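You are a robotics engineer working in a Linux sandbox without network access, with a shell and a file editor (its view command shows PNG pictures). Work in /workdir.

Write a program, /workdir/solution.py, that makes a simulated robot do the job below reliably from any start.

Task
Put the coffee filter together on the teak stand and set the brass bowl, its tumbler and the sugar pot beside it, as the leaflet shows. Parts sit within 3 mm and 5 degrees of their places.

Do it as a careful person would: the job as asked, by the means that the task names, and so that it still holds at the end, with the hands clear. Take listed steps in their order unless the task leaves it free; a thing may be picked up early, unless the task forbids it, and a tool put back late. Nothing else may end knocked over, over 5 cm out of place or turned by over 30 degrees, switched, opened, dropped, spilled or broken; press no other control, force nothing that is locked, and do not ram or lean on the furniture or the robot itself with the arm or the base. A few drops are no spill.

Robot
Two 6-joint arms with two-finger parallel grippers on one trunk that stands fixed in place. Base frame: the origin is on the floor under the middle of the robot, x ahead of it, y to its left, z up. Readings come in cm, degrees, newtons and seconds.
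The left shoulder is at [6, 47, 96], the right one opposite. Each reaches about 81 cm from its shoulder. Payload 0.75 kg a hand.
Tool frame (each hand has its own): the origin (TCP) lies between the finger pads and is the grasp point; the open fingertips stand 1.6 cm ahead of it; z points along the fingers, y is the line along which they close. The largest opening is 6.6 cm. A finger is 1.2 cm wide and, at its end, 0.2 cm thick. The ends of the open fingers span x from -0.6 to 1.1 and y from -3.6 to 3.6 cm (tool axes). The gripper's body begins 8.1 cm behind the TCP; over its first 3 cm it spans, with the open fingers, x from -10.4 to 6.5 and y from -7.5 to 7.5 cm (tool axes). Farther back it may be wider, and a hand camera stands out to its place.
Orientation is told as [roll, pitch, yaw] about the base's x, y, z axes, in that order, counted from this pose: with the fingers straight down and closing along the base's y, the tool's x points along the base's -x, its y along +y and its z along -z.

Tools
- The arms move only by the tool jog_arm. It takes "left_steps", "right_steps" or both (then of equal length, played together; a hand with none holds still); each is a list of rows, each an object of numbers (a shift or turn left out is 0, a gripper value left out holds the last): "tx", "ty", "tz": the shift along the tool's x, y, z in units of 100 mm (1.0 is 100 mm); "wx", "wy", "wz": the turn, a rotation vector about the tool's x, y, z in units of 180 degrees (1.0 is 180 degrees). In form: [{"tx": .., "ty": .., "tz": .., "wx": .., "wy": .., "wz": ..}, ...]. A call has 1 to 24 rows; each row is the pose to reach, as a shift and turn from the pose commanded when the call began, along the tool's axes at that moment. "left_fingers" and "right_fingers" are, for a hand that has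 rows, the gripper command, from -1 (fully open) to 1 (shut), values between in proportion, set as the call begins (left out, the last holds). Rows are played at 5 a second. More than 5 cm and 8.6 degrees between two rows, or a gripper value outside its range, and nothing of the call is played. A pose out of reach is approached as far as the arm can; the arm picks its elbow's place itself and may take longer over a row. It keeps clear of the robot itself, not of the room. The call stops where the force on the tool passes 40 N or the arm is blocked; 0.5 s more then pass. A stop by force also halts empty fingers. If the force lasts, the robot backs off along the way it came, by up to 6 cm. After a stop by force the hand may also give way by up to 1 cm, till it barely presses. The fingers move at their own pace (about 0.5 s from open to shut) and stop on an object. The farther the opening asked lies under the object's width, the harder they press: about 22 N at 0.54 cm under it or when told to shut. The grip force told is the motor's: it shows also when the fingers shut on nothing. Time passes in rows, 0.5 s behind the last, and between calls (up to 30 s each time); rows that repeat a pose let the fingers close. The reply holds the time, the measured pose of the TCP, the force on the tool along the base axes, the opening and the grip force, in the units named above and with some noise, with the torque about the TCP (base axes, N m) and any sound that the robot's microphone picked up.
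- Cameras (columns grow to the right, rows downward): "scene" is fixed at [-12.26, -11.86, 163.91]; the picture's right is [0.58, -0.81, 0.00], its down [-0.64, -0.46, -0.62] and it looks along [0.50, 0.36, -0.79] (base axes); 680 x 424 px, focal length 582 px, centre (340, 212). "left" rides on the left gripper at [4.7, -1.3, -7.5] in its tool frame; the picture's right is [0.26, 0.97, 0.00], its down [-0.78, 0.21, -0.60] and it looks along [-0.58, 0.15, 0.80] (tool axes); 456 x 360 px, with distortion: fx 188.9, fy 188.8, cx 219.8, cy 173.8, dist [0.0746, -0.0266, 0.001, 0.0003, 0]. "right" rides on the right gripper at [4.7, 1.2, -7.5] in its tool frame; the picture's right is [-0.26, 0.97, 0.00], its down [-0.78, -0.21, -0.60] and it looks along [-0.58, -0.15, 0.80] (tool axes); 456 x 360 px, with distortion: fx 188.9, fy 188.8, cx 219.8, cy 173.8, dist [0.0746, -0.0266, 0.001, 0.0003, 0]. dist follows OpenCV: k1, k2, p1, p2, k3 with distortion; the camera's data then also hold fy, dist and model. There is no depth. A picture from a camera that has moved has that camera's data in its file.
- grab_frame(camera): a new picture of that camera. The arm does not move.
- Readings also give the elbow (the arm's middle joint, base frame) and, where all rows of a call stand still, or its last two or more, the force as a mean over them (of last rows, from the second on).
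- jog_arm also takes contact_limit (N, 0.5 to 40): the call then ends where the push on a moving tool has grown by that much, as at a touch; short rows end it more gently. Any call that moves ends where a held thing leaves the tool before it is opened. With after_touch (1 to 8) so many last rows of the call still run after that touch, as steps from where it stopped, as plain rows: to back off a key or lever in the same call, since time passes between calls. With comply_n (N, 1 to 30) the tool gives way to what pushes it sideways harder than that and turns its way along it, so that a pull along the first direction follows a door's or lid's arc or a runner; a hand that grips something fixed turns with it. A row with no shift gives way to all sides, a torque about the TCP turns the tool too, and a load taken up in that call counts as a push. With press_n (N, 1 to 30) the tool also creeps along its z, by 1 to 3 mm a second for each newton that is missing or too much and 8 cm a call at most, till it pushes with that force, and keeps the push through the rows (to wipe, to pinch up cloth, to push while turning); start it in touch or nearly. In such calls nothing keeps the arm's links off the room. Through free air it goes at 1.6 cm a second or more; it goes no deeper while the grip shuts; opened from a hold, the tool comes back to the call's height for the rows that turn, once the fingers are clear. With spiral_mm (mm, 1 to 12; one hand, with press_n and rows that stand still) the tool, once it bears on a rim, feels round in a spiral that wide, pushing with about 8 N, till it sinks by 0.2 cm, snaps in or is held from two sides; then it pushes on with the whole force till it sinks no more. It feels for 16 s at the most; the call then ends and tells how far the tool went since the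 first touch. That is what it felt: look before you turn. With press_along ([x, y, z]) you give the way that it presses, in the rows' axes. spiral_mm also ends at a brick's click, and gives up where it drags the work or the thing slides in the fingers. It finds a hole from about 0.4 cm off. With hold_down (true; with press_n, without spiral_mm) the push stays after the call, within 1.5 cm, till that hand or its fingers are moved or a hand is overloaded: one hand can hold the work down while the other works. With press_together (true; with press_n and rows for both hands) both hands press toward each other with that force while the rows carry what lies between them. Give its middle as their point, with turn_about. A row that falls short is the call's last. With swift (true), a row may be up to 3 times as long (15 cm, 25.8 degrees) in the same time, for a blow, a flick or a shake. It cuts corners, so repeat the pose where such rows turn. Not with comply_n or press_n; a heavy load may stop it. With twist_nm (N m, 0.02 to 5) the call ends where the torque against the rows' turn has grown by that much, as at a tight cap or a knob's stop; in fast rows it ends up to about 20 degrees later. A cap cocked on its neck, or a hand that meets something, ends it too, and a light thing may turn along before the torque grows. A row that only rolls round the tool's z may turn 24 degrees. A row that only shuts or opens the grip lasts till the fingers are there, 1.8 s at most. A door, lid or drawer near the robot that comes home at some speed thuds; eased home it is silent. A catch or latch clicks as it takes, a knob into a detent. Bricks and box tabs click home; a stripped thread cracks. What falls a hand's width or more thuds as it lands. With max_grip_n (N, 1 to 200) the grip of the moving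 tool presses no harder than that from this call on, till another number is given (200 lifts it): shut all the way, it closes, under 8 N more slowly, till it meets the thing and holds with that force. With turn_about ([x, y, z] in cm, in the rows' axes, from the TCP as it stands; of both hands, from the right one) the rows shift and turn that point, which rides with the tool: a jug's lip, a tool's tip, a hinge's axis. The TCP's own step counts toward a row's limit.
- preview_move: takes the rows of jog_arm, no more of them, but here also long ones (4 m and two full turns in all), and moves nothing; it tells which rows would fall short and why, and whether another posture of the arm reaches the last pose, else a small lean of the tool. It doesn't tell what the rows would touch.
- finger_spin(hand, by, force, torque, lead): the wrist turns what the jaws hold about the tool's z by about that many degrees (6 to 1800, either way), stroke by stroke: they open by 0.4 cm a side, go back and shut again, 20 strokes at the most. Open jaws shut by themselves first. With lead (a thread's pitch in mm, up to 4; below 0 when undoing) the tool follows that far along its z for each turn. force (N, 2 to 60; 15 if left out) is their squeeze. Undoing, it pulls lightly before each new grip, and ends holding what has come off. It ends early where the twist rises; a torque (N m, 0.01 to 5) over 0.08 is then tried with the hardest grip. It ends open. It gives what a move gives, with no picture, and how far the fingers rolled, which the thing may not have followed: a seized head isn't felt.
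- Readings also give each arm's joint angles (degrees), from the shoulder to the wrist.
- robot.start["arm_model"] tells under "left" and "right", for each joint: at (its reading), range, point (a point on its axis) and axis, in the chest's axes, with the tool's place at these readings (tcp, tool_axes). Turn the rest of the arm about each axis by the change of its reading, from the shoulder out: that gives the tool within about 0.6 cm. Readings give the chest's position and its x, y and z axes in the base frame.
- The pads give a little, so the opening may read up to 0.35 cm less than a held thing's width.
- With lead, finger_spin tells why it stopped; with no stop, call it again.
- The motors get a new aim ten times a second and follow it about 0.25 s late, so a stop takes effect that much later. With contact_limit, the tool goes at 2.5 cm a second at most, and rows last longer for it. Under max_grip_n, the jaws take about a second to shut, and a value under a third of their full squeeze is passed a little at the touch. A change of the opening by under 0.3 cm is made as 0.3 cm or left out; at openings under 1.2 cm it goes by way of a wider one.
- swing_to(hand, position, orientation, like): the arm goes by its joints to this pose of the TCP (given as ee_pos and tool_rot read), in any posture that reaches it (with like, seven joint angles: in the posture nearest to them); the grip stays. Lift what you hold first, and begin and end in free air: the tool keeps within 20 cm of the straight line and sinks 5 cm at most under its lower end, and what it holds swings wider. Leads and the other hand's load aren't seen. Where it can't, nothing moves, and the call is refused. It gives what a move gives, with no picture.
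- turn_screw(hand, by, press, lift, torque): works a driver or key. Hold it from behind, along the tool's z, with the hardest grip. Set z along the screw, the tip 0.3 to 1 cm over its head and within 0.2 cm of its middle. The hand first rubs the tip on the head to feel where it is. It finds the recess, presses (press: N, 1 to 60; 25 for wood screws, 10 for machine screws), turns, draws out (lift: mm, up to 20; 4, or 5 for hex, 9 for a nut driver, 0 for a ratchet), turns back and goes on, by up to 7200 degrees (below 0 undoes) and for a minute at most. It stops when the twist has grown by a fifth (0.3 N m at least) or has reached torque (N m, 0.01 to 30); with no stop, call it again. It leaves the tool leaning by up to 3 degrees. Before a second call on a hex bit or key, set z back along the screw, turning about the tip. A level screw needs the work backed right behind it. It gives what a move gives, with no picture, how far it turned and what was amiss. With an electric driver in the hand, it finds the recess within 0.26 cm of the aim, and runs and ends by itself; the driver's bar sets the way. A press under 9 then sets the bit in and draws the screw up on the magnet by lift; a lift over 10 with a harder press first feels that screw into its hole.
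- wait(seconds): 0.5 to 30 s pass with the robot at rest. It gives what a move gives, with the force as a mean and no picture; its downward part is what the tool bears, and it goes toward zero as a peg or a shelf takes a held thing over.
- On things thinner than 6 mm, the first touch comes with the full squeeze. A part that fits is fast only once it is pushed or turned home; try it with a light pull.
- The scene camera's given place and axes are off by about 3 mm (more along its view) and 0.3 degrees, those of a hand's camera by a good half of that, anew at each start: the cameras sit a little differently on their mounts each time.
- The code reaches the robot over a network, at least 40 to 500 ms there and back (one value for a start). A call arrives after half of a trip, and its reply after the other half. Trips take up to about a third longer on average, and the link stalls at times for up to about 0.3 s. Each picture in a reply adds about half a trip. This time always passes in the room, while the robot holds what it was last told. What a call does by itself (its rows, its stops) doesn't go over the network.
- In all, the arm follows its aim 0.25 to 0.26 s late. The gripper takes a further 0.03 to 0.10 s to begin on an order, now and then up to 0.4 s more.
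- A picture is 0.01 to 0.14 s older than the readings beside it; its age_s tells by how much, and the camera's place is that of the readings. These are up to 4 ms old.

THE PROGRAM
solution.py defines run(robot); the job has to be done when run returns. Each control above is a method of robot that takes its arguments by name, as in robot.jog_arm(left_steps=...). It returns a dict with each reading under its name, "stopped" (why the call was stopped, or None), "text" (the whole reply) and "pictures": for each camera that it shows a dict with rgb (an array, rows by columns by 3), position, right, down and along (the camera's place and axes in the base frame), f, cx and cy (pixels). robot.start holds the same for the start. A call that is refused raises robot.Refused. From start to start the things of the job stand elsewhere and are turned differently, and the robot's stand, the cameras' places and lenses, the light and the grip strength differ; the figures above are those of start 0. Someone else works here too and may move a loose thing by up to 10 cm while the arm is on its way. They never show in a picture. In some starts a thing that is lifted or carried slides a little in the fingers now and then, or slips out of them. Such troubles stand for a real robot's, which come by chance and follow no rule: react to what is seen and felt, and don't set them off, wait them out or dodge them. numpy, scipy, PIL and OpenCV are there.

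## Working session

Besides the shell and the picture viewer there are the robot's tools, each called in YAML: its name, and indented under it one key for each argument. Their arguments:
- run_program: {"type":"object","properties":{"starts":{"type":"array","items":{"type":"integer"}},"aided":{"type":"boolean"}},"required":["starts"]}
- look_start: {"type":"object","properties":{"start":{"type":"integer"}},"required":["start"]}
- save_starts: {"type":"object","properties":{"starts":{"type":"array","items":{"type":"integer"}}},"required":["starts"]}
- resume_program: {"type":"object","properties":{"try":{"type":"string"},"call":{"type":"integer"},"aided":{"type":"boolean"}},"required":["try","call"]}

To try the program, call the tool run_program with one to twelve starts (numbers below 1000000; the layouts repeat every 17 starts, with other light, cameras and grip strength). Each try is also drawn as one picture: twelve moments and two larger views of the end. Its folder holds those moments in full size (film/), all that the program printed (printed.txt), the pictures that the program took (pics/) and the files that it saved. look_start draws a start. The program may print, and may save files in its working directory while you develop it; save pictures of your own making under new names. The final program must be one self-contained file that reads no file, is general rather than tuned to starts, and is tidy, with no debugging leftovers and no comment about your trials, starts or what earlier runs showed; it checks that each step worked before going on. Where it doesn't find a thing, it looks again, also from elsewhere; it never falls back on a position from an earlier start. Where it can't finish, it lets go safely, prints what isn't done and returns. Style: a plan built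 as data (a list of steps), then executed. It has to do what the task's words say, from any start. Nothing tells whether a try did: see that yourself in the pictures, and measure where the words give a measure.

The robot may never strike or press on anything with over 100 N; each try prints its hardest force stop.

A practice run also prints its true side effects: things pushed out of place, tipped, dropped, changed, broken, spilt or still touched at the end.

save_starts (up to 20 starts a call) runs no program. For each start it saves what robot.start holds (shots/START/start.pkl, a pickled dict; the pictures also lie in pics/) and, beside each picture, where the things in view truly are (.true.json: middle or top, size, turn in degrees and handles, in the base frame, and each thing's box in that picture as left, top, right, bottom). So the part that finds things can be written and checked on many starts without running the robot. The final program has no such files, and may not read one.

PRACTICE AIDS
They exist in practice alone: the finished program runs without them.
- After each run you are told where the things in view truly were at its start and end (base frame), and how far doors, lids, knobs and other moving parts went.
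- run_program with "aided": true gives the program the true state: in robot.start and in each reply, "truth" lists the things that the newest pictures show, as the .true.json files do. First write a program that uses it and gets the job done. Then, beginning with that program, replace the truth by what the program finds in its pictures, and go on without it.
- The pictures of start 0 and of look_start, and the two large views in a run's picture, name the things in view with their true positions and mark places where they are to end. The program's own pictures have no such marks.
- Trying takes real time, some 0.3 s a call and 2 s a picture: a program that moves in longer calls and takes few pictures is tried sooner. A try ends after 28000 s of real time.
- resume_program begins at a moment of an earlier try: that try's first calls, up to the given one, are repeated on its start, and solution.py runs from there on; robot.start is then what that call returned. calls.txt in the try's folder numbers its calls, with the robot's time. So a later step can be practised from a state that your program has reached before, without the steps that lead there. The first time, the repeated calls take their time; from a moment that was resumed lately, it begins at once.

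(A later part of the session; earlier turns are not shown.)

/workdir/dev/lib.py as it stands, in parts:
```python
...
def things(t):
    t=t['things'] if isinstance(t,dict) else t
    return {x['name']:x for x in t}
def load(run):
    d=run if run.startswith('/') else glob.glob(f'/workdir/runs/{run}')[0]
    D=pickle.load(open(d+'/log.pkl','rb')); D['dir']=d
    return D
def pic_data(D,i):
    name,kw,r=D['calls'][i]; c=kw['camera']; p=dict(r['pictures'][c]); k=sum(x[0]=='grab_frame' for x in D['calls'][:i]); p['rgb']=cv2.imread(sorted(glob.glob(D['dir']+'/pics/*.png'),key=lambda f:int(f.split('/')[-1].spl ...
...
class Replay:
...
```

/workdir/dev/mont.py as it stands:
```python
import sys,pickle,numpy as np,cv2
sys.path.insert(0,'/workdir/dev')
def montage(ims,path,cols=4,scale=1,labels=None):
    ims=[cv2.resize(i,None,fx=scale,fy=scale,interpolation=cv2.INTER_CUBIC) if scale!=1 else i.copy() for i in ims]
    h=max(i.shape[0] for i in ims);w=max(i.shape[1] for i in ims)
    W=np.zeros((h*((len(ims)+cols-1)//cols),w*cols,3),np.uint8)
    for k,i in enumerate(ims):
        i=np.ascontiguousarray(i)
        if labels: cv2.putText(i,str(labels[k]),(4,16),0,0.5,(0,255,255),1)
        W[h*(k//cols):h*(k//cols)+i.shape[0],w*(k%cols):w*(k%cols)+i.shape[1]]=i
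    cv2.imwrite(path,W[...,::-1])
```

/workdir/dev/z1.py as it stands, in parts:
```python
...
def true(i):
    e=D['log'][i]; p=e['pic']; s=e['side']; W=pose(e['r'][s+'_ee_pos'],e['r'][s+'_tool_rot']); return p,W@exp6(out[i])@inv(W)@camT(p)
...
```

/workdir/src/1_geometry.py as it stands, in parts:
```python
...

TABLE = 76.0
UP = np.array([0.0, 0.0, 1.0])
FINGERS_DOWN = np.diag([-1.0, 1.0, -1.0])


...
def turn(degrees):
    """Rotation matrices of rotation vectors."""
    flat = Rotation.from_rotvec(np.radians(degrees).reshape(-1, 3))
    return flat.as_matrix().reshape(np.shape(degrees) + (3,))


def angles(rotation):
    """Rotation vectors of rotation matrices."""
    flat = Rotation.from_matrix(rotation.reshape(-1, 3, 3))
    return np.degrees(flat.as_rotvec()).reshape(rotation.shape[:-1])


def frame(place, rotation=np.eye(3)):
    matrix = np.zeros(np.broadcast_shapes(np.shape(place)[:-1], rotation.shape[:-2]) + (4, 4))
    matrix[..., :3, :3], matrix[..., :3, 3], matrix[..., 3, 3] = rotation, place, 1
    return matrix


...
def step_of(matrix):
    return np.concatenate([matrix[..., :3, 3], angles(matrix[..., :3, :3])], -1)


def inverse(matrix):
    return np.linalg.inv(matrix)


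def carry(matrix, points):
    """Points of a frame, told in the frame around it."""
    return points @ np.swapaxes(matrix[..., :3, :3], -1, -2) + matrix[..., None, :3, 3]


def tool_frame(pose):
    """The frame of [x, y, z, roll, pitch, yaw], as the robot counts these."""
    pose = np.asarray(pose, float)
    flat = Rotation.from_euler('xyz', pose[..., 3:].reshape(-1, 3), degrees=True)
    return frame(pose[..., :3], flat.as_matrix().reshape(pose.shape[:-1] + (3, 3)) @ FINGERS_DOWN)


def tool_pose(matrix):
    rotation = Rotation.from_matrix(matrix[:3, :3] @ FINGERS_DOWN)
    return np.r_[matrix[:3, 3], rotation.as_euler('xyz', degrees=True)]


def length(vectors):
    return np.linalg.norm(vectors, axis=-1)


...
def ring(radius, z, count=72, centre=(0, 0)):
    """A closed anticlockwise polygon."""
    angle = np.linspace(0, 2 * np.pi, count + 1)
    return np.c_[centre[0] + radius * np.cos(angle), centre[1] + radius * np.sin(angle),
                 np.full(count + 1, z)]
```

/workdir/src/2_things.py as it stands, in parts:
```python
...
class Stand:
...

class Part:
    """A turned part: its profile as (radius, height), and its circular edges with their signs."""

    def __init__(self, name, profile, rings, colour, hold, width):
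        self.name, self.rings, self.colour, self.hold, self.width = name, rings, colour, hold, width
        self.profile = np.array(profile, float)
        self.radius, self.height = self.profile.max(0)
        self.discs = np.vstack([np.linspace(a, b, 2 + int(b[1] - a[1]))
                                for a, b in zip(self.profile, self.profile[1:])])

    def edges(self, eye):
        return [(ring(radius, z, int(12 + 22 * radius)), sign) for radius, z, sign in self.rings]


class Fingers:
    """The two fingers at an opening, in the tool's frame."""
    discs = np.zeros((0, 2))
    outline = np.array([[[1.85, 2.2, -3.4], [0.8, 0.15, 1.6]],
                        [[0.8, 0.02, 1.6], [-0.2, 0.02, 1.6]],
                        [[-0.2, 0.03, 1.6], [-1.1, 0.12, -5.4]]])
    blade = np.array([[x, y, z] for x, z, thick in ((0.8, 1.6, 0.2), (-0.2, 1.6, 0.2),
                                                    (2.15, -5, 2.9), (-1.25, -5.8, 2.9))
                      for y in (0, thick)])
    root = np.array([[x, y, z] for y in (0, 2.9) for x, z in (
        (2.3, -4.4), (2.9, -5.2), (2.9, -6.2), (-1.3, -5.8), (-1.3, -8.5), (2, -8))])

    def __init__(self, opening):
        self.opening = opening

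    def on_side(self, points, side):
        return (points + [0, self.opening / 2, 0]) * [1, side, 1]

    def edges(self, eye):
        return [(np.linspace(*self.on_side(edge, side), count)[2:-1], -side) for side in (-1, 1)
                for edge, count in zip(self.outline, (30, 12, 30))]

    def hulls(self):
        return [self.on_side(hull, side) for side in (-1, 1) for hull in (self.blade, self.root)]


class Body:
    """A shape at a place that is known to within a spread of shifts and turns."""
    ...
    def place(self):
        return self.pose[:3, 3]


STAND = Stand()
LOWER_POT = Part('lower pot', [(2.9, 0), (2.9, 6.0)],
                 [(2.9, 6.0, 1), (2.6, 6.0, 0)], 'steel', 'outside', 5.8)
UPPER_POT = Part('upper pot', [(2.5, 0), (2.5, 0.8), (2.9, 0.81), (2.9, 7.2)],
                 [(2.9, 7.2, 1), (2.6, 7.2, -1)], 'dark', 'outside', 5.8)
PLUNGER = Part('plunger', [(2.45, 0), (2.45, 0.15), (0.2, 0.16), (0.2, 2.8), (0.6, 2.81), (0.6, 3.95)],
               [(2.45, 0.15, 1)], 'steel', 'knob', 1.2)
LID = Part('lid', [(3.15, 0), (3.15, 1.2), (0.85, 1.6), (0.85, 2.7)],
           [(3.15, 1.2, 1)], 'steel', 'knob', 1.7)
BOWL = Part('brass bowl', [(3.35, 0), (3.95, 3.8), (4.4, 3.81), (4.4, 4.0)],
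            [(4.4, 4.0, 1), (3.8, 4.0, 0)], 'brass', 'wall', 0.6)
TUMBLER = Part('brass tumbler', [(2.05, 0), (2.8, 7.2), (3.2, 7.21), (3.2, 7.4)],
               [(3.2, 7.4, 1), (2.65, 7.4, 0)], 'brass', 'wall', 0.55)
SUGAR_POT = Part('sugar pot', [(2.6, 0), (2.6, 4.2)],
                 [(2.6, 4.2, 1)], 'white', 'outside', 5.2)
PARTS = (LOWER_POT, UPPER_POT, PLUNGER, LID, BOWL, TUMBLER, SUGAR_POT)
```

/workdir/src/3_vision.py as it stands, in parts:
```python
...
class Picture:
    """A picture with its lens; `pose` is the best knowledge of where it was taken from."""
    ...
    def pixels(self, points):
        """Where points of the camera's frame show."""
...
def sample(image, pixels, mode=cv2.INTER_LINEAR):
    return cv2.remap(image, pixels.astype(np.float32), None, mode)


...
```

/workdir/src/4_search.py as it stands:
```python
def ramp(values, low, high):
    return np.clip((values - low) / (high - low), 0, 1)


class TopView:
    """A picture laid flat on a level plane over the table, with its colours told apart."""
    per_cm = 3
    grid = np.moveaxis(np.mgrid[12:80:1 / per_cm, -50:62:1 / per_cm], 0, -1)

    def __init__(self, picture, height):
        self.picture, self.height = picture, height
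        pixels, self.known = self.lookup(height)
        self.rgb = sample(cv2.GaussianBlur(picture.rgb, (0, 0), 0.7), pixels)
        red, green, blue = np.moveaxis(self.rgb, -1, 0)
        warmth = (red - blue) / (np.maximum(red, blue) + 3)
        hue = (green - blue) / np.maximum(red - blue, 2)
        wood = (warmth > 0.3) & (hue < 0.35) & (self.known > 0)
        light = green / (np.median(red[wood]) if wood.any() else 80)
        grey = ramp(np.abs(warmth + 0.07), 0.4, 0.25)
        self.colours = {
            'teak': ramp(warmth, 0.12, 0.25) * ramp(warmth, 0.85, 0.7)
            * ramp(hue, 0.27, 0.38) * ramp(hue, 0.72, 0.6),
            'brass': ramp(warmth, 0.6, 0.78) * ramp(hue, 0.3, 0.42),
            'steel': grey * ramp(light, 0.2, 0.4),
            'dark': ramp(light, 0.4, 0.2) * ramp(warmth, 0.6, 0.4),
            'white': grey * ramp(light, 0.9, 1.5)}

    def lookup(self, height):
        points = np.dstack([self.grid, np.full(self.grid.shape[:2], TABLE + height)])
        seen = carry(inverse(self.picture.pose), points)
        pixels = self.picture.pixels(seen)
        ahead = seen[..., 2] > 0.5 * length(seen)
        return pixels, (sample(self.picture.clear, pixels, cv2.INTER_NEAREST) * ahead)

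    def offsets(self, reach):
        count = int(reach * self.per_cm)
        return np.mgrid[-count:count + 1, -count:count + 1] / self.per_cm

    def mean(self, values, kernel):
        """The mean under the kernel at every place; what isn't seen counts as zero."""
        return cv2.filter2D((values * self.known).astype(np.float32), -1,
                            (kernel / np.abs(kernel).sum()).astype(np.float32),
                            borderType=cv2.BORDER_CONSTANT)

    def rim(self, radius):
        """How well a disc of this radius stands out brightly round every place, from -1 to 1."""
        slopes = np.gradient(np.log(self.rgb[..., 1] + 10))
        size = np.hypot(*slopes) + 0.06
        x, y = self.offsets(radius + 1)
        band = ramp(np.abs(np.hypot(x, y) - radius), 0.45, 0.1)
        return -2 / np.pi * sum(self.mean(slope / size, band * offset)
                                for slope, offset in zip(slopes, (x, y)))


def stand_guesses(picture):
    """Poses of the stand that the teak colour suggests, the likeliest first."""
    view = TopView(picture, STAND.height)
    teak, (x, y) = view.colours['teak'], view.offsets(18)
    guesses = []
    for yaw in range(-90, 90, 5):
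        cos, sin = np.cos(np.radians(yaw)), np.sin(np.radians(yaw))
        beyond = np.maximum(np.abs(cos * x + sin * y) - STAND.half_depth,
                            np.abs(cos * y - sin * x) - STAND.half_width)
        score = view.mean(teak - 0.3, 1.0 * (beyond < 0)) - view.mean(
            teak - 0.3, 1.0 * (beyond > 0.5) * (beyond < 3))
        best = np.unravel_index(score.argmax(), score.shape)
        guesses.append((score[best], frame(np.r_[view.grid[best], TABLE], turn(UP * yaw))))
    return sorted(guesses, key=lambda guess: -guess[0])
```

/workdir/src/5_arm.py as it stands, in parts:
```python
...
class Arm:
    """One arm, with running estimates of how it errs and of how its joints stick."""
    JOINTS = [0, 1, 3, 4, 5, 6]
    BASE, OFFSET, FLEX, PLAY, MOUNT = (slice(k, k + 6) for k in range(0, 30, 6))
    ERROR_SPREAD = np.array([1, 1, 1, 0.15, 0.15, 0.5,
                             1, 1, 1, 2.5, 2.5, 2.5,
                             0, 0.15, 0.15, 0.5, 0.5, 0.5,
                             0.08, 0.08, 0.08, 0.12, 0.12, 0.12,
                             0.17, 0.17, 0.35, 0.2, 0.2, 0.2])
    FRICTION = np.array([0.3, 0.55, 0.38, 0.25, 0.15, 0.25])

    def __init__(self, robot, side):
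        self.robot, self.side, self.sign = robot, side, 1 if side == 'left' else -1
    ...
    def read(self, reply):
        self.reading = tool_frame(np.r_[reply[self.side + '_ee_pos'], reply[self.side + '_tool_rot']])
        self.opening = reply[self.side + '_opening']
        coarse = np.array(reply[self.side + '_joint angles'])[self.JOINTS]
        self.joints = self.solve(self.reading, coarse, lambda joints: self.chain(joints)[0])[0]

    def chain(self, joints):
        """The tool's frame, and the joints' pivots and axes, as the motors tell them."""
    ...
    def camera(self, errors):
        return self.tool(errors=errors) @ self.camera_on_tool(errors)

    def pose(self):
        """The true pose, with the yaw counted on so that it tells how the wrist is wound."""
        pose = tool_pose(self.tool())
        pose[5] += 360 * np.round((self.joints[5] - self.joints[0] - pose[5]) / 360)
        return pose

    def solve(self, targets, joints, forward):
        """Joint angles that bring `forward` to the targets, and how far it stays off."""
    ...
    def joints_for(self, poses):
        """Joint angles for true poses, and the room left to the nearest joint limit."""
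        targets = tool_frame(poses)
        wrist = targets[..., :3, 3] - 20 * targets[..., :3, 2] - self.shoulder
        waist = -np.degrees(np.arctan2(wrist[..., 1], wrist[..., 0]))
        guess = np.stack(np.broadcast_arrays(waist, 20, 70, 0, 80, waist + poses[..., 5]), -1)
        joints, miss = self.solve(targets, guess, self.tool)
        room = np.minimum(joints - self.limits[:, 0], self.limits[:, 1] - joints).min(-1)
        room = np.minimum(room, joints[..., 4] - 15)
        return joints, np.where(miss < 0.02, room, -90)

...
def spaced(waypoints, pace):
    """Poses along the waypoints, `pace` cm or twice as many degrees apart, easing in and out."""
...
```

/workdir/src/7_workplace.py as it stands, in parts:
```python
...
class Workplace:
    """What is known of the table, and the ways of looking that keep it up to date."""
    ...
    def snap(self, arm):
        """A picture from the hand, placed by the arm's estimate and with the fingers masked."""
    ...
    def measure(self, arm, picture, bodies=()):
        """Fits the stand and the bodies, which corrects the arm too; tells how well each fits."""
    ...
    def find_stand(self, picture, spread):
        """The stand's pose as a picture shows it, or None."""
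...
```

View /workdir/pics/t2.png

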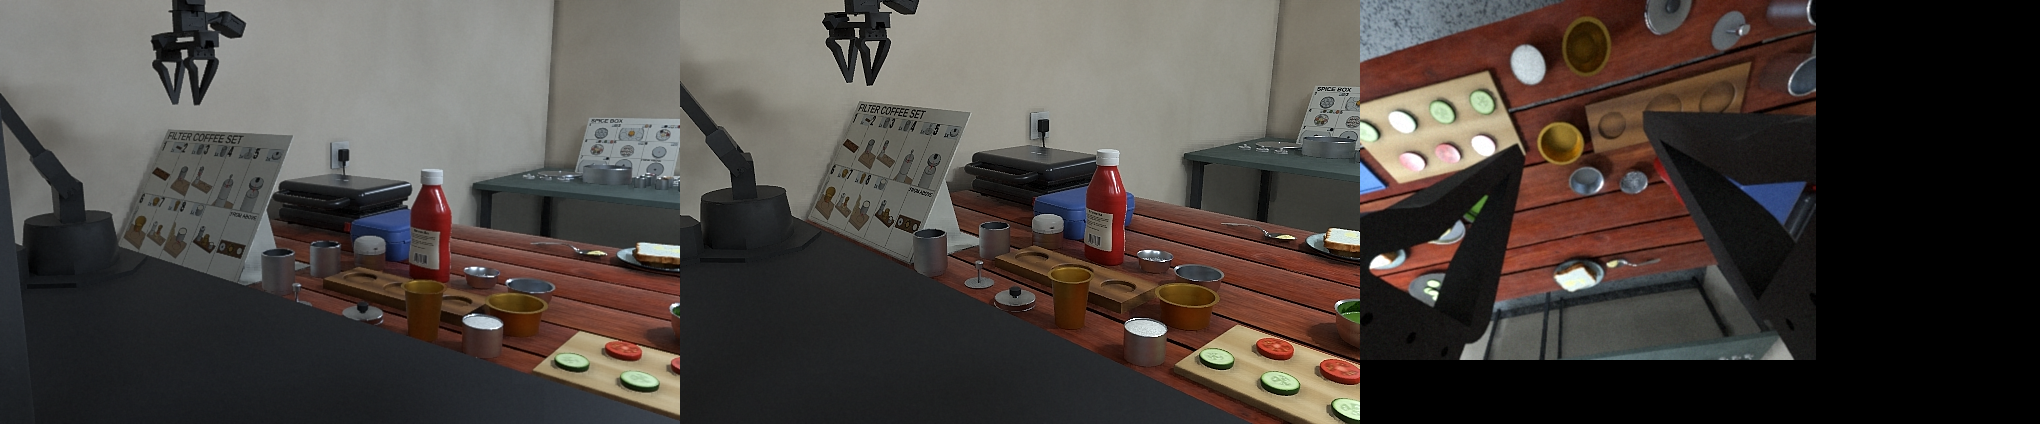

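```bash
cd /workdir; cat >> src/4_search.py <<'EOF'
def likeness(picture, part):
    """How much every place on the table looks like the part, and how much of it is in view."""
    radius, height, _ = part.rings[0]
    view = TopView(picture, height)
    distance = np.hypot(*view.offsets(radius + 2))
    colour = view.colours[part.colour]
    inside = 1.0 * (distance < part.rings[-1][0] - 0.25)
    around = 1.0 * (distance > radius + 0.4) * (distance < radius + 1.2)
    score = view.rim(radius) + 0.6 * view.mean(colour - 0.5, inside)
    if part.colour != 'dark':
        score -= 0.3 * view.mean(colour, around)
    return score, view.mean(1, 1.0 * (distance < radius + 0.5))


EOF
cat > dev/t3.py <<'EOF'
from lib import *
NAMES=dict(zip(PARTS,['empty lower pot','upper coffee pot','coffee plunger','filter lid','brass bowl','brass tumbler','sugar pot']))
def anchor(w,arm,p):
    seen=w.find_stand(p,[1,1,1,3,3,3])
    if seen is None: print('  no stand'); return
    target=w.stand.pose@inverse(seen)@p.pose; noise=np.diag([.2]*3+[.4]*3)**2; x=arm.errors.copy()
    for _ in range(3):
        m=step_of(inverse(target)@arm.camera(np.vstack([x,x+1e-3*np.eye(30)]))); A=(m[1:]-m[0]).T/1e-3
        x=arm.errors+arm.covariance@A.T@np.linalg.solve(A@arm.covariance@A.T+noise,A@(x-arm.errors)-m[0])
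    arm.errors=x; p.pose=arm.camera(x)
sets=[]
for s in (1,3,5,11,16,23):
    R=Replay(f'008_start{s}'); w=Workplace(R); T=things(R.start['truth']); w.stand=Body(STAND,frame(T['teak coffee stand']['centre'][:2]+[76])); P=[]; seen=set()
    for i,(n,kw,r) in enumerate(R.D['calls']):
        if n!='grab_frame':
            for a in w.arms: a.read(r)
        elif kw['camera']!='scene':
            arm=w.arms[kw['camera']=='right']; w.grab=lambda c: Picture(pic_data(R.D,i)); p=w.snap(arm)
            if arm not in seen: anchor(w,arm,p); seen.add(arm)
            f=w.measure(arm,p); P.append(p); print(s,arm.side,f.match,f.count,arm.errors[6:12],arm.errors[:3],arm.errors[24:27])
    sets.append((s,P,np.array([T[NAMES[p]]['centre'][:2] for p in PARTS])))
for s in (4,8,11,14):
    D=pickle.load(open(f'/workdir/runs/007_start{s}/log.pkl','rb'))
    class R: start=D['start']
    w=Workplace(R); T=things(R.start['truth']); w.stand=Body(STAND,frame(T['teak coffee stand']['centre'][:2]+[76])); P=[]; seen=set()
    for k in (1,5,6,10):
        e=[e for e in D['log'] if e['kind']=='pic'][k]; arm=w.arms[e['side']=='right']; arm.read(e['r']); w.grab=lambda c: Picture(e['pic']); p=w.snap(arm)
        if arm not in seen: anchor(w,arm,p); seen.add(arm)
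        f=w.measure(arm,p); print(s,arm.side,f.match,f.count,arm.errors[6:12],arm.errors[:3],arm.errors[24:27])
        if f.match[0]>.5: P.append(p)
    sets.append((s,P,np.array([T[NAMES[p]]['centre'][:2] for p in PARTS])))
pickle.dump([(s,[p.__dict__ for p in P],t) for s,P,t in sets],open('sets.pkl','wb'))
EOF
cat > dev/t4.py <<'EOF'
from lib import *
def mk(d): p=Picture.__new__(Picture); p.__dict__.update(d); return p
for s,P,t in pickle.load(open('sets.pkl','rb')):
    P=[mk(d) for d in P]; out=[]
    if not P: continue
    for part,xy in zip(PARTS,t):
        L=[likeness(p,part) for p in P]; sc=sum(l[0] for l in L)/(sum(l[1] for l in L)+0.3)
        d=length(TopView.grid-xy); good=np.where(d<1,sc,-9).max(); bad=np.where(d>2.5,sc,-9); k=np.unravel_index(bad.argmax(),bad.shape)
        o=length(t-TopView.grid[k]); out.append('%.2f/%.2f%s'%(good,bad.max(),str(o.argmin()).join('()') if o.min()<2.5 else '( )'))
    print(str(s).rjust(2),len(P),' '.join(out))
EOF
cd dev; python t3.py; python t4.py
```

```text
1 left [0.83] [275] [-0.1  -0.02 -0.06  1.52 -0.86 -1.04] [ 0.07  0.25 -0.16] [-0.1  -0.    0.11]
1 left [0.81] [262] [-0.28 -0.03 -0.18  1.57 -0.64 -1.23] [ 0.07  0.11 -0.33] [-0.1  -0.    0.11]
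1 right [0.77] [342] [ 0.31  0.18  0.07 -2.35  0.73 -1.17] [-0.16  0.72  0.39] [-0.07 -0.11 -0.23]
1 right [0.78] [335] [ 0.23  0.27  0.04 -2.38  0.88 -1.4 ] [-0.24  0.81  0.21] [-0.07 -0.11 -0.23]
3 left [0.77] [171] [ 0.16  0.34 -0.04 -0.44  0.83 -2.3 ] [ 1.08 -0.12  0.35] [-0.02  0.22 -0.05]
3 left [0.78] [269] [ 0.37  0.32  0.18 -0.62  0.44 -2.1 ] [0.86 0.   0.09] [-0.02  0.22 -0.05]
3 right [0.74] [310] [-0.16  0.08 -0.1  -0.29  0.54  3.  ] [-0.1   0.81  0.23] [0.14 0.02 0.09]
3 right [0.75] [334] [ 0.03  0.19 -0.28 -0.39  0.79  3.18] [0.05 0.73 0.04] [0.14 0.02 0.09]
5 left [0.77] [206] [-0.6   0.26  0.06  1.59  0.87  1.94] [0.71 0.03 0.29] [0.06 0.13 0.11]
5 left [0.79] [266] [-0.42  0.31  0.03  1.48  1.01  2.22] [ 0.7   0.08 -0.02] [0.06 0.13 0.11]
5 right [0.77] [329] [-0.48  0.08 -0.07  0.4   0.95  4.31] [-0.03  0.56  0.12] [ 0.01 -0.06 -0.21]
5 right [0.76] [334] [-0.33  0.02  0.03  0.4   0.68  4.52] [0.09 0.37 0.15] [ 0.01 -0.06 -0.21]
11 left [0.76] [240] [-0.62  0.1   0.04  1.84  0.04  2.45] [ 0.53 -0.1   0.18] [-0.22  0.29 -0.38]
11 left [0.77] [338] [-0.17 -0.1  -0.13  1.17 -0.49  2.81] [0.06 0.27 0.16] [-0.22  0.29 -0.38]
11 right [0.81] [235] [ 0.25  0.01 -0.07  0.84  1.11 -2.  ] [0.51 0.41 0.64] [-0.09 -0.1  -0.  ]
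11 right [0.8] [312] [ 0.41  0.    0.01  0.68  0.8  -1.75] [0.45 0.26 0.79] [-0.09 -0.1  -0.  ]
16 left [0.79] [214] [ 0.3   0.35  0.13 -3.33  1.28 -1.35] [ 0.84 -0.76  0.5 ] [ 0.16 -0.03 -0.3 ]
16 left [0.82] [333] [ 1.25  0.53 -0.68 -4.    1.73 -0.18] [ 0.78  0.05 -0.45] [ 0.16 -0.03 -0.3 ]
16 right [0.75] [182] [-0.68 -0.02 -0.01  5.11 -0.08 -0.18] [ 0.68 -0.42  0.18] [-0.04  0.22 -0.03]
16 right [0.79] [308] [-0.99 -0.04  0.21  4.97 -0.3  -0.7 ] [ 0.4  -0.14  0.46] [-0.05  0.23 -0.03]
23 left [0.79] [209] [ 0.34  0.19 -0.   -2.3   0.3  -1.64] [ 0.46 -0.39  0.15] [0.06 0.06 0.06]
23 left [0.82] [337] [ 0.82  0.08  0.06 -2.84 -0.12 -1.08] [ 0.18 -0.1  -0.15] [0.06 0.06 0.06]
23 right [0.81] [194] [ 0.27  0.11  0.03 -1.49  0.91  0.67] [0.27 0.74 0.43] [ 0.02  0.17 -0.12]
23 right [0.82] [289] [ 0.46  0.09 -0.03 -1.47  0.76  0.88] [0.28 0.48 0.17] [ 0.02  0.17 -0.12]
  no stand
4 left [0.77] [132] [ 0.25  0.24 -0.15 -2.01 -0.54 -0.91] [ 0.43 -0.73  0.15] [ 0.23 -0.12 -0.1 ]
4 left [0.79] [126] [ 0.54  0.23  0.1  -2.61 -1.64 -0.68] [-0.2  -0.31 -0.19] [ 0.23 -0.12 -0.1 ]
  no stand
4 right [0.47] [108] [-0.32  0.42  0.32  2.54 -1.98  7.42] [-1.11  0.65 -0.97] [-0.06  0.   -0.22]
4 right [0.19] [108] [-0.32  0.42  0.32  2.54 -1.98  7.42] [-1.11  0.65 -0.97] [-0.06  0.   -0.22]
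8 left [0.78] [206] [ 0.12 -0.04 -0.21  0.31 -0.64 -3.87] [0.78 0.13 0.14] [ 0.21 -0.11 -0.53]
8 left [0.82] [99] [ 0.22  0.    0.2  -0.66 -1.56 -3.9 ] [-0.03  0.01  0.04] [ 0.21 -0.1  -0.53]
  no stand
8 right [0.19] [195] [0. 0. 0. 0. 0. 0.] [0. 0. 0.] [-0.17 -0.06 -0.19]
8 right [0.78] [195] [ 0.21 -0.07 -0.16  0.82 -0.26  0.18] [-0.13  0.39  0.18] [-0.17 -0.06 -0.19]
  no stand
11 left [0.74] [148] [-0.34  0.11 -0.04  0.93 -0.31  2.76] [ 0.1  -0.36  0.08] [-0.22  0.32 -0.43]
11 left [0.77] [56] [-0.39 -0.   -0.12  1.22 -0.37  2.25] [ 0.11  0.11 -0.04] [-0.22  0.32 -0.43]
  no stand
11 right [0.78] [147] [ 0.14 -0.05 -0.14  1.15  0.65 -2.32] [0.46 0.06 0.42] [-0.09 -0.1  -0.  ]
11 right [0.74] [169] [ 0.02  0.01 -0.03  0.91  0.35 -2.31] [0.13 0.24 0.53] [-0.09 -0.1  -0.  ]
  no stand
14 left [0.7] [107] [-0.13  0.35  0.05 -0.29  1.21 -1.43] [ 0.86 -0.21  0.28] [-0.11  0.3   0.35]
14 left [0.] [0] [-0.13  0.35  0.05 -0.29  1.21 -1.43] [ 0.86 -0.21  0.28] [-0.11  0.3   0.35]
  no stand
14 right [0.75] [60] [ 0.13  0.29  0.17  0.44  1.25 -2.22] [ 0.41 -0.02  0.  ] [0.1  0.08 0.14]
14 right [0.67] [51] [ 0.3   0.38  0.12 -0.19  1.56 -2.22] [0.3  0.37 0.19] [0.1  0.08 0.14]
 1 4 0.58/0.83( ) 0.31/0.40( ) 0.87/0.53( ) 0.87/0.62( ) 0.81/0.33( ) 0.61/0.35( ) 1.06/0.53( )
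 3 4 0.74/0.80( ) 0.31/0.42( ) 0.92/0.50(6) 0.96/0.64( ) 0.83/0.35( ) 0.56/0.44( ) 1.06/0.51( )
 5 4 0.69/0.80( ) 0.27/0.39( ) 0.90/0.53( ) 0.92/0.65( ) 0.86/0.35( ) 0.57/0.39( ) 1.04/0.48( )
11 4 0.72/0.81( ) 0.33/0.39( ) 0.93/0.54( ) 0.93/0.75( ) 0.86/0.34( ) 0.59/0.36( ) 1.05/0.55( )
16 4 0.60/0.82( ) 0.40/0.36( ) 0.95/0.56(6) 0.87/0.69( ) 0.82/0.30( ) 0.66/0.31( ) 1.06/0.56( )
23 4 0.77/0.83( ) 0.44/0.49( ) 0.98/0.60( ) 0.90/0.65( ) 0.83/0.36( ) 0.65/0.46( ) 1.00/0.56( )
 4 2 0.76/0.78(3) 0.44/0.40( ) 0.96/0.60( ) 1.02/0.68( ) 0.48/0.51( ) 0.70/0.43( ) 0.00/0.81(3)
 8 3 0.59/0.81( ) 0.40/0.48(0) 0.97/0.61( ) 0.98/0.73( ) 0.59/0.47(0) 0.62/0.49(0) 0.94/0.69( )
11 4 0.73/0.78( ) 0.55/0.39( ) 0.97/0.53( ) 0.84/0.71( ) 0.80/0.36( ) 0.46/0.40( ) 0.98/0.57( )
14 3 0.79/0.80( ) 0.54/0.39(0) 0.81/0.56(6) 0.85/0.75( ) 0.76/0.33( ) 0.60/0.39( ) 0.99/0.61( )
```

```bash
cd /workdir; python - <<'EOF'
s=open('src/4_search.py').read()
a=s.index("class TopView"); b=s.index("def stand_guesses")
s=s[:a]+'''class TopView:
    """A picture laid flat on a level plane over the table, with its colours told apart."""
    per_cm = 3
    grid = np.moveaxis(np.mgrid[12:80:1 / per_cm, -50:62:1 / per_cm], 0, -1)

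    def __init__(self, picture, height):
        self.picture = picture
        points = np.dstack([self.grid, np.full(self.grid.shape[:2], TABLE + height)])
        seen = carry(inverse(picture.pose), points)
        self.pixels = picture.pixels(seen).astype(np.float32)
        self.known = (sample(picture.clear, self.pixels, cv2.INTER_NEAREST)
                      * (seen[..., 2] > 0.5 * length(seen))).astype(np.float32)
        rgb = sample(cv2.GaussianBlur(picture.rgb, (0, 0), 0.7), self.pixels)
        red, green, blue = np.moveaxis(rgb, -1, 0)
        warmth = (red - blue) / (np.maximum(red, blue) + 3)
        hue = (green - blue) / np.maximum(red - blue, 2)
        wood = (warmth > 0.3) & (hue < 0.35) & (self.known > 0)
        light = green / (np.median(red[wood]) if wood.any() else 80)
        grey = ramp(np.abs(warmth + 0.07), 0.4, 0.25)
        self.colours = {
            'teak': ramp(warmth, 0.12, 0.25) * ramp(warmth, 0.85, 0.7)
            * ramp(hue, 0.27, 0.38) * ramp(hue, 0.72, 0.6),
            'brass': ramp(warmth, 0.6, 0.78) * ramp(hue, 0.3, 0.42),
            'steel': grey * ramp(light, 0.2, 0.4),
            'dark': ramp(light, 0.4, 0.2) * ramp(warmth, 0.6, 0.4),
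            'white': grey * ramp(light, 0.9, 1.5)}

    def offsets(self, reach):
        count = int(reach * self.per_cm)
        return np.mgrid[-count:count + 1, -count:count + 1] / self.per_cm

    def mean(self, values, region):
        """The mean over a region round every place; what isn't seen counts as zero."""
        return cv2.filter2D((values * self.known).astype(np.float32), -1,
                            (region / region.sum()).astype(np.float32),
                            borderType=cv2.BORDER_CONSTANT)

    def shifted(self, layer, offset):
        matrix = np.c_[np.eye(2), -offset[::-1] * self.per_cm]
        return cv2.warpAffine(layer, matrix, layer.shape[1::-1])

    def rim(self, radius):
        """How much brighter it is inside a circle round every place than outside, from -1 to 1."""
        tone, total = np.log(self.picture.rgb[..., 1] + 12), 0
        for direction in ring(1, 0, 24)[:-1, :2]:
            inner, outer = (sample(tone, self.shifted(self.pixels, direction * (radius + gap)))
                            for gap in (-0.17, 0.17))
            total += np.tanh((inner - outer) / 0.25) * self.shifted(self.known, direction * radius)
        return total / 24


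'''+s[b:]
a=s.index("def likeness")
s=s[:a]+'''def likeness(picture, part):
    """How much every place on the table looks like the part, and how much of it is in view."""
    radius, height, _ = part.rings[0]
    view = TopView(picture, height)
    distance = np.hypot(*view.offsets(radius + 2))
    colour = view.colours[part.colour]
    score = np.mean([sign * view.rim(size) for size, _, sign in part.rings], 0)
    score += 0.6 * view.mean(colour - 0.5, distance < part.rings[-1][0] - 0.25)
    if part.colour != 'dark':
        score -= 0.3 * view.mean(colour, (distance > radius + 0.4) & (distance < radius + 1.2))
    if part is LID:
        knob = TopView(picture, part.height - 0.4)
        score += 0.4 * (knob.mean(knob.colours['dark'], distance < 0.7)
                        - 0.5 * knob.mean(1, distance < 0.7))
    return cv2.dilate(score.astype(np.float32), None), view.mean(1, distance < radius + 0.5)


'''
s=s.replace("""view.mean(teak - 0.3, 1.0 * (beyond < 0)) - view.mean(
            teak - 0.3, 1.0 * (beyond > 0.5) * (beyond < 3))""","""(view.mean(teak - 0.3, beyond < 0)
                 - view.mean(teak - 0.3, (beyond > 0.5) & (beyond < 3)))""")
open('src/4_search.py','w').write(s)
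s=open('src/2_things.py').read()
s=s.replace("(2.6, 6.0, 0)","(2.6, 6.0, -1)").replace("(3.8, 4.0, 0)","(3.8, 4.0, -1)").replace("(2.65, 7.4, 0)","(2.65, 7.4, -1)")
open('src/2_things.py','w').write(s)
EOF
cd dev; time python t4.py
```

```text
 1 4 0.85/0.35( ) 0.90/0.39( ) 1.04/0.61( ) 0.84/0.52( ) 1.04/0.33( ) 1.00/0.45( ) 1.17/0.50( )
 3 4 0.76/0.32( ) 0.85/0.35( ) 1.11/0.53( ) 0.93/0.57( ) 0.98/0.34( ) 1.06/0.40( ) 1.21/0.58( )
 5 4 0.93/0.35( ) 0.76/0.45( ) 1.09/0.57(6) 0.90/0.58( ) 1.02/0.28( ) 1.02/0.43( ) 1.16/0.56( )
11 4 0.87/0.45( ) 0.98/0.31( ) 1.14/0.66( ) 0.89/0.62( ) 0.98/0.26( ) 1.00/0.39(4) 1.16/0.61( )
16 4 0.94/0.39( ) 0.95/0.35( ) 1.13/0.67( ) 0.85/0.66( ) 0.94/0.27( ) 0.96/0.35( ) 1.16/0.56( )
23 4 0.90/0.51( ) 0.72/0.35( ) 1.19/0.63( ) 0.97/0.59( ) 0.93/0.31( ) 1.03/0.34( ) 1.15/0.62( )
 4 2 0.71/0.42( ) 0.91/0.38( ) 1.10/0.80( ) 0.95/0.73( ) 0.45/0.37( ) 1.05/0.42( ) 0.00/0.77(3)
 8 3 0.54/0.56( ) 0.82/0.27( ) 1.17/0.73( ) 0.97/0.87( ) 0.55/0.42( ) 1.08/0.53( ) 1.13/0.69(0)
11 4 0.73/0.54( ) 0.97/0.26( ) 1.14/0.55( ) 0.81/0.54( ) 0.95/0.32( ) 0.87/0.37( ) 1.15/0.54( )
14 3 0.51/0.47( ) 0.94/0.26( ) 1.04/0.56( ) 0.77/0.57( ) 0.75/0.26( ) 1.06/0.37(4) 1.12/0.57( )
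real	0m19.498s
user	0m19.146s
sys	0m0.453s
```

```bash
cd /workdir; cat > dev/t5.py <<'EOF'
from lib import *
for s,pts in ((8,[(140,256),(530,422)]),(9,[(130,226),(545,420)])):
    D=load(f'008_start{s}'); p=Picture(pic_data(D,4))
    for z in (80,83.3,86):
        o=[]
        for u in pts:
            d=p.pose[:3,:3]@np.r_[(np.array(u)-p.centre)/p.focal,1]; o.append(p.pose[:3,3]+d*(z-p.pose[2,3])/d[2])
        print(s,z,*o)
EOF
(cd dev; python t5.py)
cat > src/6_planning.py <<'EOF'
# ---------------------------------------------------------------------------------- planning

Grasp = namedtuple('Grasp', 'cost arm pose')

HAND = np.array([[x, y, -9.7, 1.7] for x in (-1.4, 1.4) for y in (-6, -3, 0, 3, 6)]
                + [[4.8, y, -8.9, 1.9] for y in (-1.3, 1.3)]
                + [[-8.3, 0, -10.8, 2.4], [-7.5, 0, -13, 2.4], [-4.5, 0, -12, 2.4],
                   [0, 0, -13.5, 4], [0, 0, -17, 3.5], [0, 0, -20, 3.5]])
FINGER = np.array([[0.3, 0.1, 1.2, 0.5], [0.3, 0.4, -0.2, 0.75], [0.4, 0.8, -1.8, 1.1],
                   [0.4, 1.1, -3.5, 1.5], [0.7, 1.4, -5.8, 2.1]])


def planned_hold(part, lean, side):
    """The part's frame in the tool's when it is gripped with this lean, on this side."""
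    roll = -side * part.taper
    axes = tool_frame([0, 0, 0, roll, lean, 0])[:3, :3]
    across = axes[:, 1] * [1, 1, 0] / length(axes[:2, 1])
    contact = part.grip_height * UP + side * (part.radius - part.width / 2) * across
    return inverse(frame(contact - axes @ [0.28, 0, part.grip_ahead], axes))


def holding_poses(hold, place, yaws):
    """Tool poses at these yaws that have the held part upright with its foot on the place."""
    pose = tool_pose(inverse(hold))
    yaws = np.asarray(yaws, float)
    poses = np.zeros(yaws.shape + (6,)) + pose
    poses[..., :3] = place + turn((yaws - pose[5])[..., None] * UP) @ pose[:3]
    poses[..., 5] = yaws
    return poses


def raised(poses, height):
    return poses + np.multiply.outer(height, [0, 0, 1, 0, 0, 0])


class Space:
    """The room that the hand has among the parts.

    The leaflet and tall kitchen things stand behind and to the left of the working area, so the
    hand keeps within that area or above them, as far as it can.
    """
    TALL, PLATFORM_TOP, PLATFORM_FRONT = 28.0, 84.0, 21.0

    def __init__(self, stand, bodies):
        self.stand, self.bodies = stand, bodies
        places = carry(inverse(stand.pose), np.array([body.place for body in bodies.values()]))
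        self.back = STAND.half_depth + 2.5
        self.left = max(places[:, 1].max() + 3.5, STAND.half_width + 9)
        self.front = min(places[:, 0].min(), -12) - 5

    def judge(self, arm, poses, opening, touching=None, hold=None):
        """For each pose: room to the joint limits, gap to things, and overhang out of the area.

        The fingers may touch what stands at the place `touching`; `hold` is a carried body.
        """
        joints, room = arm.joints_for(poses)
        tools, pivots = tool_frame(poses), arm.chain(joints)[1]
        balls = np.vstack([(FINGER + [0, opening / 2, 0, 0]) * [1, side, 1, 1] for side in (-1, 1)]
                          + [HAND])
        if hold:
            balls = np.vstack([balls, np.c_[carry(hold.pose, ring(hold.shape.radius, 0, 10)), np.zeros(11)]])
        forearm = np.moveaxis(np.linspace(pivots[..., 4, :], pivots[..., 2, :], 7)[1:], 0, -2)
        centres = np.concatenate([carry(tools, balls[:, :3]), forearm], -2)
        radii = np.r_[balls[:, 3], np.full(6, 3.0)]
        x, y, z = np.moveaxis(carry(inverse(self.stand.pose), centres), -1, 0)
        gaps = [z, length(np.maximum(0, np.stack([np.abs(x) - STAND.half_depth,
                                                  np.abs(y) - STAND.half_width, z - STAND.height], -1))),
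                np.maximum(centres[..., 0] - self.PLATFORM_FRONT, centres[..., 2] - self.PLATFORM_TOP)]
        for part, body in self.bodies.items():
            offset = centres - body.place
            gaps.append(np.hypot(np.maximum(0, length(offset[..., :2]) - part.radius),
                                 np.maximum(0, offset[..., 2] - part.height)))
            if touching is not None and length((body.place - touching)[:2]) < 1.5:
                gaps[-1][..., :2 * len(FINGER)] = 9
        gaps = np.min(gaps, 0)
        if touching is not None:
            gaps[..., :2 * len(FINGER)] += 0.5
        beyond = np.maximum(x - self.back, np.minimum(y - self.left, x - self.front))
        overhang = np.minimum(beyond, self.TALL - z) + radii
        return room, (gaps - radii).min(-1), np.maximum(0, overhang.max(-1))

    def best_pose(self, arm, hold, part, place, rise, opening, squareness):
        """The cheapest way to hold the part at a place and `rise` above it, and its cost."""
        outward = place[:2] - arm.shoulder[:2]
        yaws = np.degrees(np.arctan2(outward[1], outward[0])) + np.arange(-120, 121, 10)
        poses = holding_poses(hold, place, yaws)
        column = raised(poses, np.array([[0], [rise / 2], [rise]]))
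        room, gap, overhang = self.judge(arm, column, opening, place)
        room, gap, overhang = room.min(0), gap.min(0), overhang.max(0)
        askew = yaws - angles(self.stand.pose[:3, :3])[2]
        costs = (100 * (room < 3) + 0.1 * np.maximum(0, 12 - room)
                 + 100 * (gap < 0.1) + 2 * np.maximum(0, 1.5 - gap) ** 2
                 + overhang + 0.5 * overhang ** 2 + squareness * (askew / 45) ** 2)
        return costs.min(), poses[costs.argmin()]

    def best_grasp(self, arms, part, goal, rise):
        """The cheapest grasp that serves both where the part is and at its goal, if any."""
        grasps = []
        sides = (-1, 1) if part.hold == 'wall' else (0,)
        for arm, lean, side in itertools.product(arms, range(10, -41, -5), sides):
            hold = planned_hold(part, lean, side)
            cost, pose = self.best_pose(arm, hold, part, self.bodies[part].place, HOVER, part.gape, 0.1)
            if cost < 100:
                cost += self.best_pose(arm, hold, part, goal, rise, part.slack, 0.5)[0]
            grasps.append(Grasp(cost + (lean / 25) ** 2, arm, pose))
        return min(grasps, key=lambda grasp: grasp.cost)

    def route(self, arm, goal, opening):
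        """Waypoints to a pose, as low and as direct as the things on the way allow."""
        start = arm.pose()
        _, gaps, overhangs = self.judge(arm, np.array([start, goal]), opening, hold=arm.held)
        floor, options = max(start[2], goal[2]), []
        for height, inward in itertools.product(np.arange(floor, max(floor, 111) + 0.1, 2.5), (0, 4, 9)):
            ends = np.array([start, goal])
            outward = ends[:, :2] - arm.shoulder[:2]
            ends[:, :2] -= inward * outward / length(outward)[:, None]
            ends[:, 2] = height
            room, gap, overhang = self.judge(arm, spaced([start, *ends, goal], 2), opening, hold=arm.held)
            fault = (100 * (room.min() < 2) + 5 * max(0, min(2, *gaps) - 0.2 - gap.min())
                     + 3 * max(0, overhang.max() - overhangs.max() - 0.2))
            options.append((fault + 0.01 * (height + inward), [*ends, goal]))
            if fault == 0:
                break
        return min(options, key=lambda option: option[0])[1]


EOF
python - <<'EOF'
s=open('/workdir/src/2_things.py').read()
a=s.index("class Part:"); b=s.index("class Fingers")
s=s[:a]+'''class Part:
    """A turned part, and how it is gripped.

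    `profile` lists (radius, height) and `rings` (radius, height, sign).  It is held by its
    outside, knob or wall, which is `width` wide, at `grip_height` and so far ahead of the TCP.
    """

    def __init__(self, name, colour, profile, rings, hold, width, grip_height, grip_ahead=0.0,
                 taper=0.0):
        self.name, self.colour, self.rings = name, colour, rings
        self.hold, self.width, self.taper = hold, width, taper
        self.grip_height, self.grip_ahead = grip_height, grip_ahead
        self.gape, self.slack = min(width + 2.0, WIDE_OPEN), min(width + 1.0, WIDE_OPEN)
        profile = np.array(profile, float)
        self.radius, self.height = profile.max(0)
        self.discs = np.vstack([np.linspace(a, b, 2 + int(b[1] - a[1]))
                                for a, b in zip(profile, profile[1:])])

    def edges(self, eye):
        return [(ring(radius, z, int(12 + 22 * radius)), sign) for radius, z, sign in self.rings]


'''+s[b:]
a=s.index("STAND = Stand()")
s=s[:a]+'''STAND = Stand()
LOWER_POT = Part('lower pot', 'steel', [(2.9, 0), (2.9, 6.0)],
                 [(2.9, 6.0, 1), (2.6, 6.0, -1)], 'outside', 5.8, 4.6)
UPPER_POT = Part('upper pot', 'dark', [(2.5, 0), (2.5, 0.8), (2.9, 0.81), (2.9, 7.2)],
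                 [(2.9, 7.2, 1), (2.6, 7.2, -1)], 'outside', 5.8, 5.8)
PLUNGER = Part('plunger', 'steel',
               [(2.45, 0), (2.45, 0.15), (0.2, 0.16), (0.2, 2.8), (0.6, 2.81), (0.6, 3.95)],
               [(2.45, 0.15, 1)], 'knob', 1.2, 3.4, grip_ahead=0.5)
LID = Part('lid', 'steel', [(3.15, 0), (3.15, 1.2), (0.85, 1.6), (0.85, 2.7)],
           [(3.15, 1.2, 1)], 'knob', 1.7, 2.2, grip_ahead=1.1)
BOWL = Part('brass bowl', 'brass', [(3.35, 0), (3.95, 3.8), (4.4, 3.81), (4.4, 4.0)],
            [(4.4, 4.0, 1), (3.8, 4.0, -1)], 'wall', 0.6, 3.9, grip_ahead=-0.3, taper=8)
TUMBLER = Part('brass tumbler', 'brass', [(2.05, 0), (2.8, 7.2), (3.2, 7.21), (3.2, 7.4)],
               [(3.2, 7.4, 1), (2.65, 7.4, -1)], 'wall', 0.55, 7.3, grip_ahead=-0.3, taper=5)
SUGAR_POT = Part('sugar pot', 'white', [(2.6, 0), (2.6, 4.2)],
                 [(2.6, 4.2, 1)], 'outside', 5.2, 3.1)

# Each step sets a part into a recess or onto another part: its foot ends `level` above the table
# or the foot of that other part, and is guided by its seat for the last `depth` of the way down.
Step = namedtuple('Step', 'part seat level depth')
PLAN = [Step(LOWER_POT, 'left recess', 1.2, 0.6),
        Step(UPPER_POT, LOWER_POT, 5.2, 0.8),
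        Step(PLUNGER, UPPER_POT, 3.0, 4.2),
        Step(LID, UPPER_POT, 6.2, 1.0),
        Step(BOWL, 'middle recess', 1.2, 0.6),
        Step(TUMBLER, BOWL, 0.3, 0.0),
        Step(SUGAR_POT, 'right recess', 1.2, 0.6)]
PARTS = [step.part for step in PLAN]


'''
open('/workdir/src/2_things.py','w').write(s)
s=open('/workdir/src/1_geometry.py').read()
s=s.replace("TABLE = 76.0\n","TABLE = 76.0\nWIDE_OPEN = 6.6\nHOVER = 5.5\n")
open('/workdir/src/1_geometry.py','w').write(s)
s=open('/workdir/src/5_arm.py').read()
s=s.replace("""        room = np.minimum(room, joints[..., 4] - 15)
""","""        room = np.min([room, joints[..., 4] - 15, joints[..., 2] - 20], 0)
""")
s=s.replace("""ERROR_SPREAD = np.array([1, 1, 1, 0.15""","""ERROR_SPREAD = np.array([1.5, 1.5, 0.7, 0.15""")
open('/workdir/src/5_arm.py','w').write(s)
EOF
cat > dev/t6.py <<'EOF'
from lib import *
import time
NAMES=dict(zip(PARTS,['empty lower pot','upper coffee pot','coffee plunger','filter lid','brass bowl','brass tumbler','sugar pot']))
for s in map(int,sys.argv[1:]):
    class R: start=pickle.load(open(f'/workdir/shots/{s}/start.pkl','rb'))
    T=things(json.load(open(f'/workdir/shots/{s}/pics/000_scene.true.json')))
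    arms=[Arm(R,'left'),Arm(R,'right')]; stand=Body(STAND,frame(T['teak coffee stand']['centre'][:2]+[76]))
    B={p:Body(p,frame(T[NAMES[p]]['centre'][:2]+[76])) for p in PARTS}; sp=Space(stand,B); t=time.time(); print('start',s,stand.place)
    for st in PLAN:
        goal=(B[st.seat].place if st.seat in B else stand.place+[0,STAND.recesses[st.seat][0],0])+UP*st.level
        rise=max(st.depth+2.5,6 if st.part is TUMBLER else 0,5); g=sp.best_grasp(arms,st.part,goal,rise); hold=inverse(tool_frame(g.pose))@B[st.part].pose
        j1=sp.judge(g.arm,g.pose,st.part.gape,B[st.part].place)
        c,p=sp.best_pose(g.arm,hold,st.part,goal,rise,st.part.slack,.5); j2=sp.judge(g.arm,p,st.part.slack,goal)
        print('  ',st.part.name[:11].ljust(11),'%6.1f'%g.cost,g.arm.side[0],g.pose[3:].round(),np.array(j1).round(1),round(p[5]),np.array(j2).round(1))
        B[st.part].pose=frame(goal)
    print(time.time()-t)
EOF
cd dev; python t6.py 0 4 8 11
```

```text
8 80 [22.26 55.94 80.  ] [ 15.51 -22.83  80.  ]
8 83.3 [15.99 44.65 83.3 ] [ 10.02 -25.03  83.3 ]
8 86 [10.87 35.41 86.  ] [  5.54 -26.82  86.  ]
9 80 [24.24 64.54 80.  ] [ 22.7  -26.83  80.  ]
9 83.3 [19.26 52.89 83.3 ] [ 17.88 -29.04  83.3 ]
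9 86 [15.18 43.35 86.  ] [ 13.93 -30.85  86.  ]
start 0 [50.5 17.3 76. ]
   lower pot      2.1 l [  0. -30.  48.] [28.2  2.5  0.4] 6 [12.5  3.   0. ]
   upper pot      0.6 l [  0. -15.  39.] [21.5  4.6  0. ] -24 [32.9  7.4  0. ]
   plunger        0.5 l [  0. -15.  -3.] [13.5  2.4  0. ] 16 [40.6  6.3  0.1]
   lid            0.5 l [  0. -15. -31.] [13.6  1.9  0. ] -14 [39.   7.4  0. ]
   brass bowl     1.3 l [  8. -20. -89.] [9.5 2.3 0. ] -4 [24.7  1.8  0. ]
   brass tumbl    0.3 l [ 5.  0. -0.] [28.8  4.2  0. ] -34 [25.4  3.4  0. ]
   sugar pot      0.6 l [  0. -15.   3.] [19.5  1.9  0. ] 19 [14.1  1.3  0.1]
7.950751543045044
start 4 [45.5  2.3 76. ]
   lower pot      1.6 l [  0. -30.  47.] [34.3  3.6  0. ] -2 [22.8  2.7  0. ]
   upper pot      2.0 l [  0. -30.  45.] [40.4  1.3  0.3] -2 [30.4  7.4  0. ]
   plunger        0.5 l [  0. -15.   5.] [25.8  1.4  0. ] 18 [35.6  6.3  0. ]
   lid            0.4 l [  0. -15.   1.] [26.6  2.   0. ] -12 [41.3  7.4  0. ]
   brass bowl     0.3 r [  8. -10. -13.] [19.7  2.2  0. ] -19 [18.1  1.7  0. ]
   brass tumbl    0.2 r [  5. -10.   5.] [28.1  4.1  0. ] -19 [14.7  3.   0. ]
   sugar pot      0.6 r [  0. -15.  -3.] [18.5  1.9  0. ] 25 [26.5  1.3  0. ]
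8.497640132904053
start 8 [45.5 12.3 76. ]
   lower pot      2.1 l [  0. -35.  50.] [36.3  3.1  0. ] 7 [17.  3.  0.]
   upper pot      1.2 l [  0. -25.  40.] [26.6  4.2  0.1] -3 [23.7  7.4  0. ]
   plunger        0.5 l [  0. -15.  -5.] [12.3  1.4  0. ] 17 [41.6  6.3  0. ]
   lid            0.4 l [  0. -15.  -2.] [24.7  2.1  0. ] -13 [38.3  7.4  0. ]
   brass bowl     1.4 l [   8.  -20. -105.] [10.1  1.6  0. ] -1 [23.4  1.8  0. ]
   brass tumbl    0.3 l [  5. -10.   1.] [17.5  2.4  0. ] -21 [30.4  2.9  0. ]
   sugar pot      0.6 l [  0. -15. -42.] [12.3  1.9  0. ] 22 [11.8  1.3  0. ]
8.623779535293579
start 11 [55.5  2.3 76. ]
   lower pot      2.0 l [  0. -30.  52.] [20.7  1.1  0.1] 5 [21.8  2.4  0. ]
   upper pot      1.3 l [  0. -25.  45.] [36.9  4.7  0.2] 5 [24.9  7.4  0. ]
   plunger        0.5 l [  0. -15.   5.] [31.9  2.7  0. ] -15 [22.2  6.3  0.1]
   lid            0.4 l [  0. -15.  -9.] [19.   1.8  0. ] -15 [23.2  7.4  0. ]
   brass bowl     1.8 r [  8. -25.   1.] [12.   2.4  0. ] 5 [4.1 1.7 0. ]
   brass tumbl    1.6 l [ -5. -30.  -4.] [17.8  5.5  0. ] 18 [11.6  1.6  0. ]
   sugar pot      0.8 r [  0. -20.  -2.] [22.8  2.   0. ] 19 [12.6  1.4  0. ]
9.268515348434448
```

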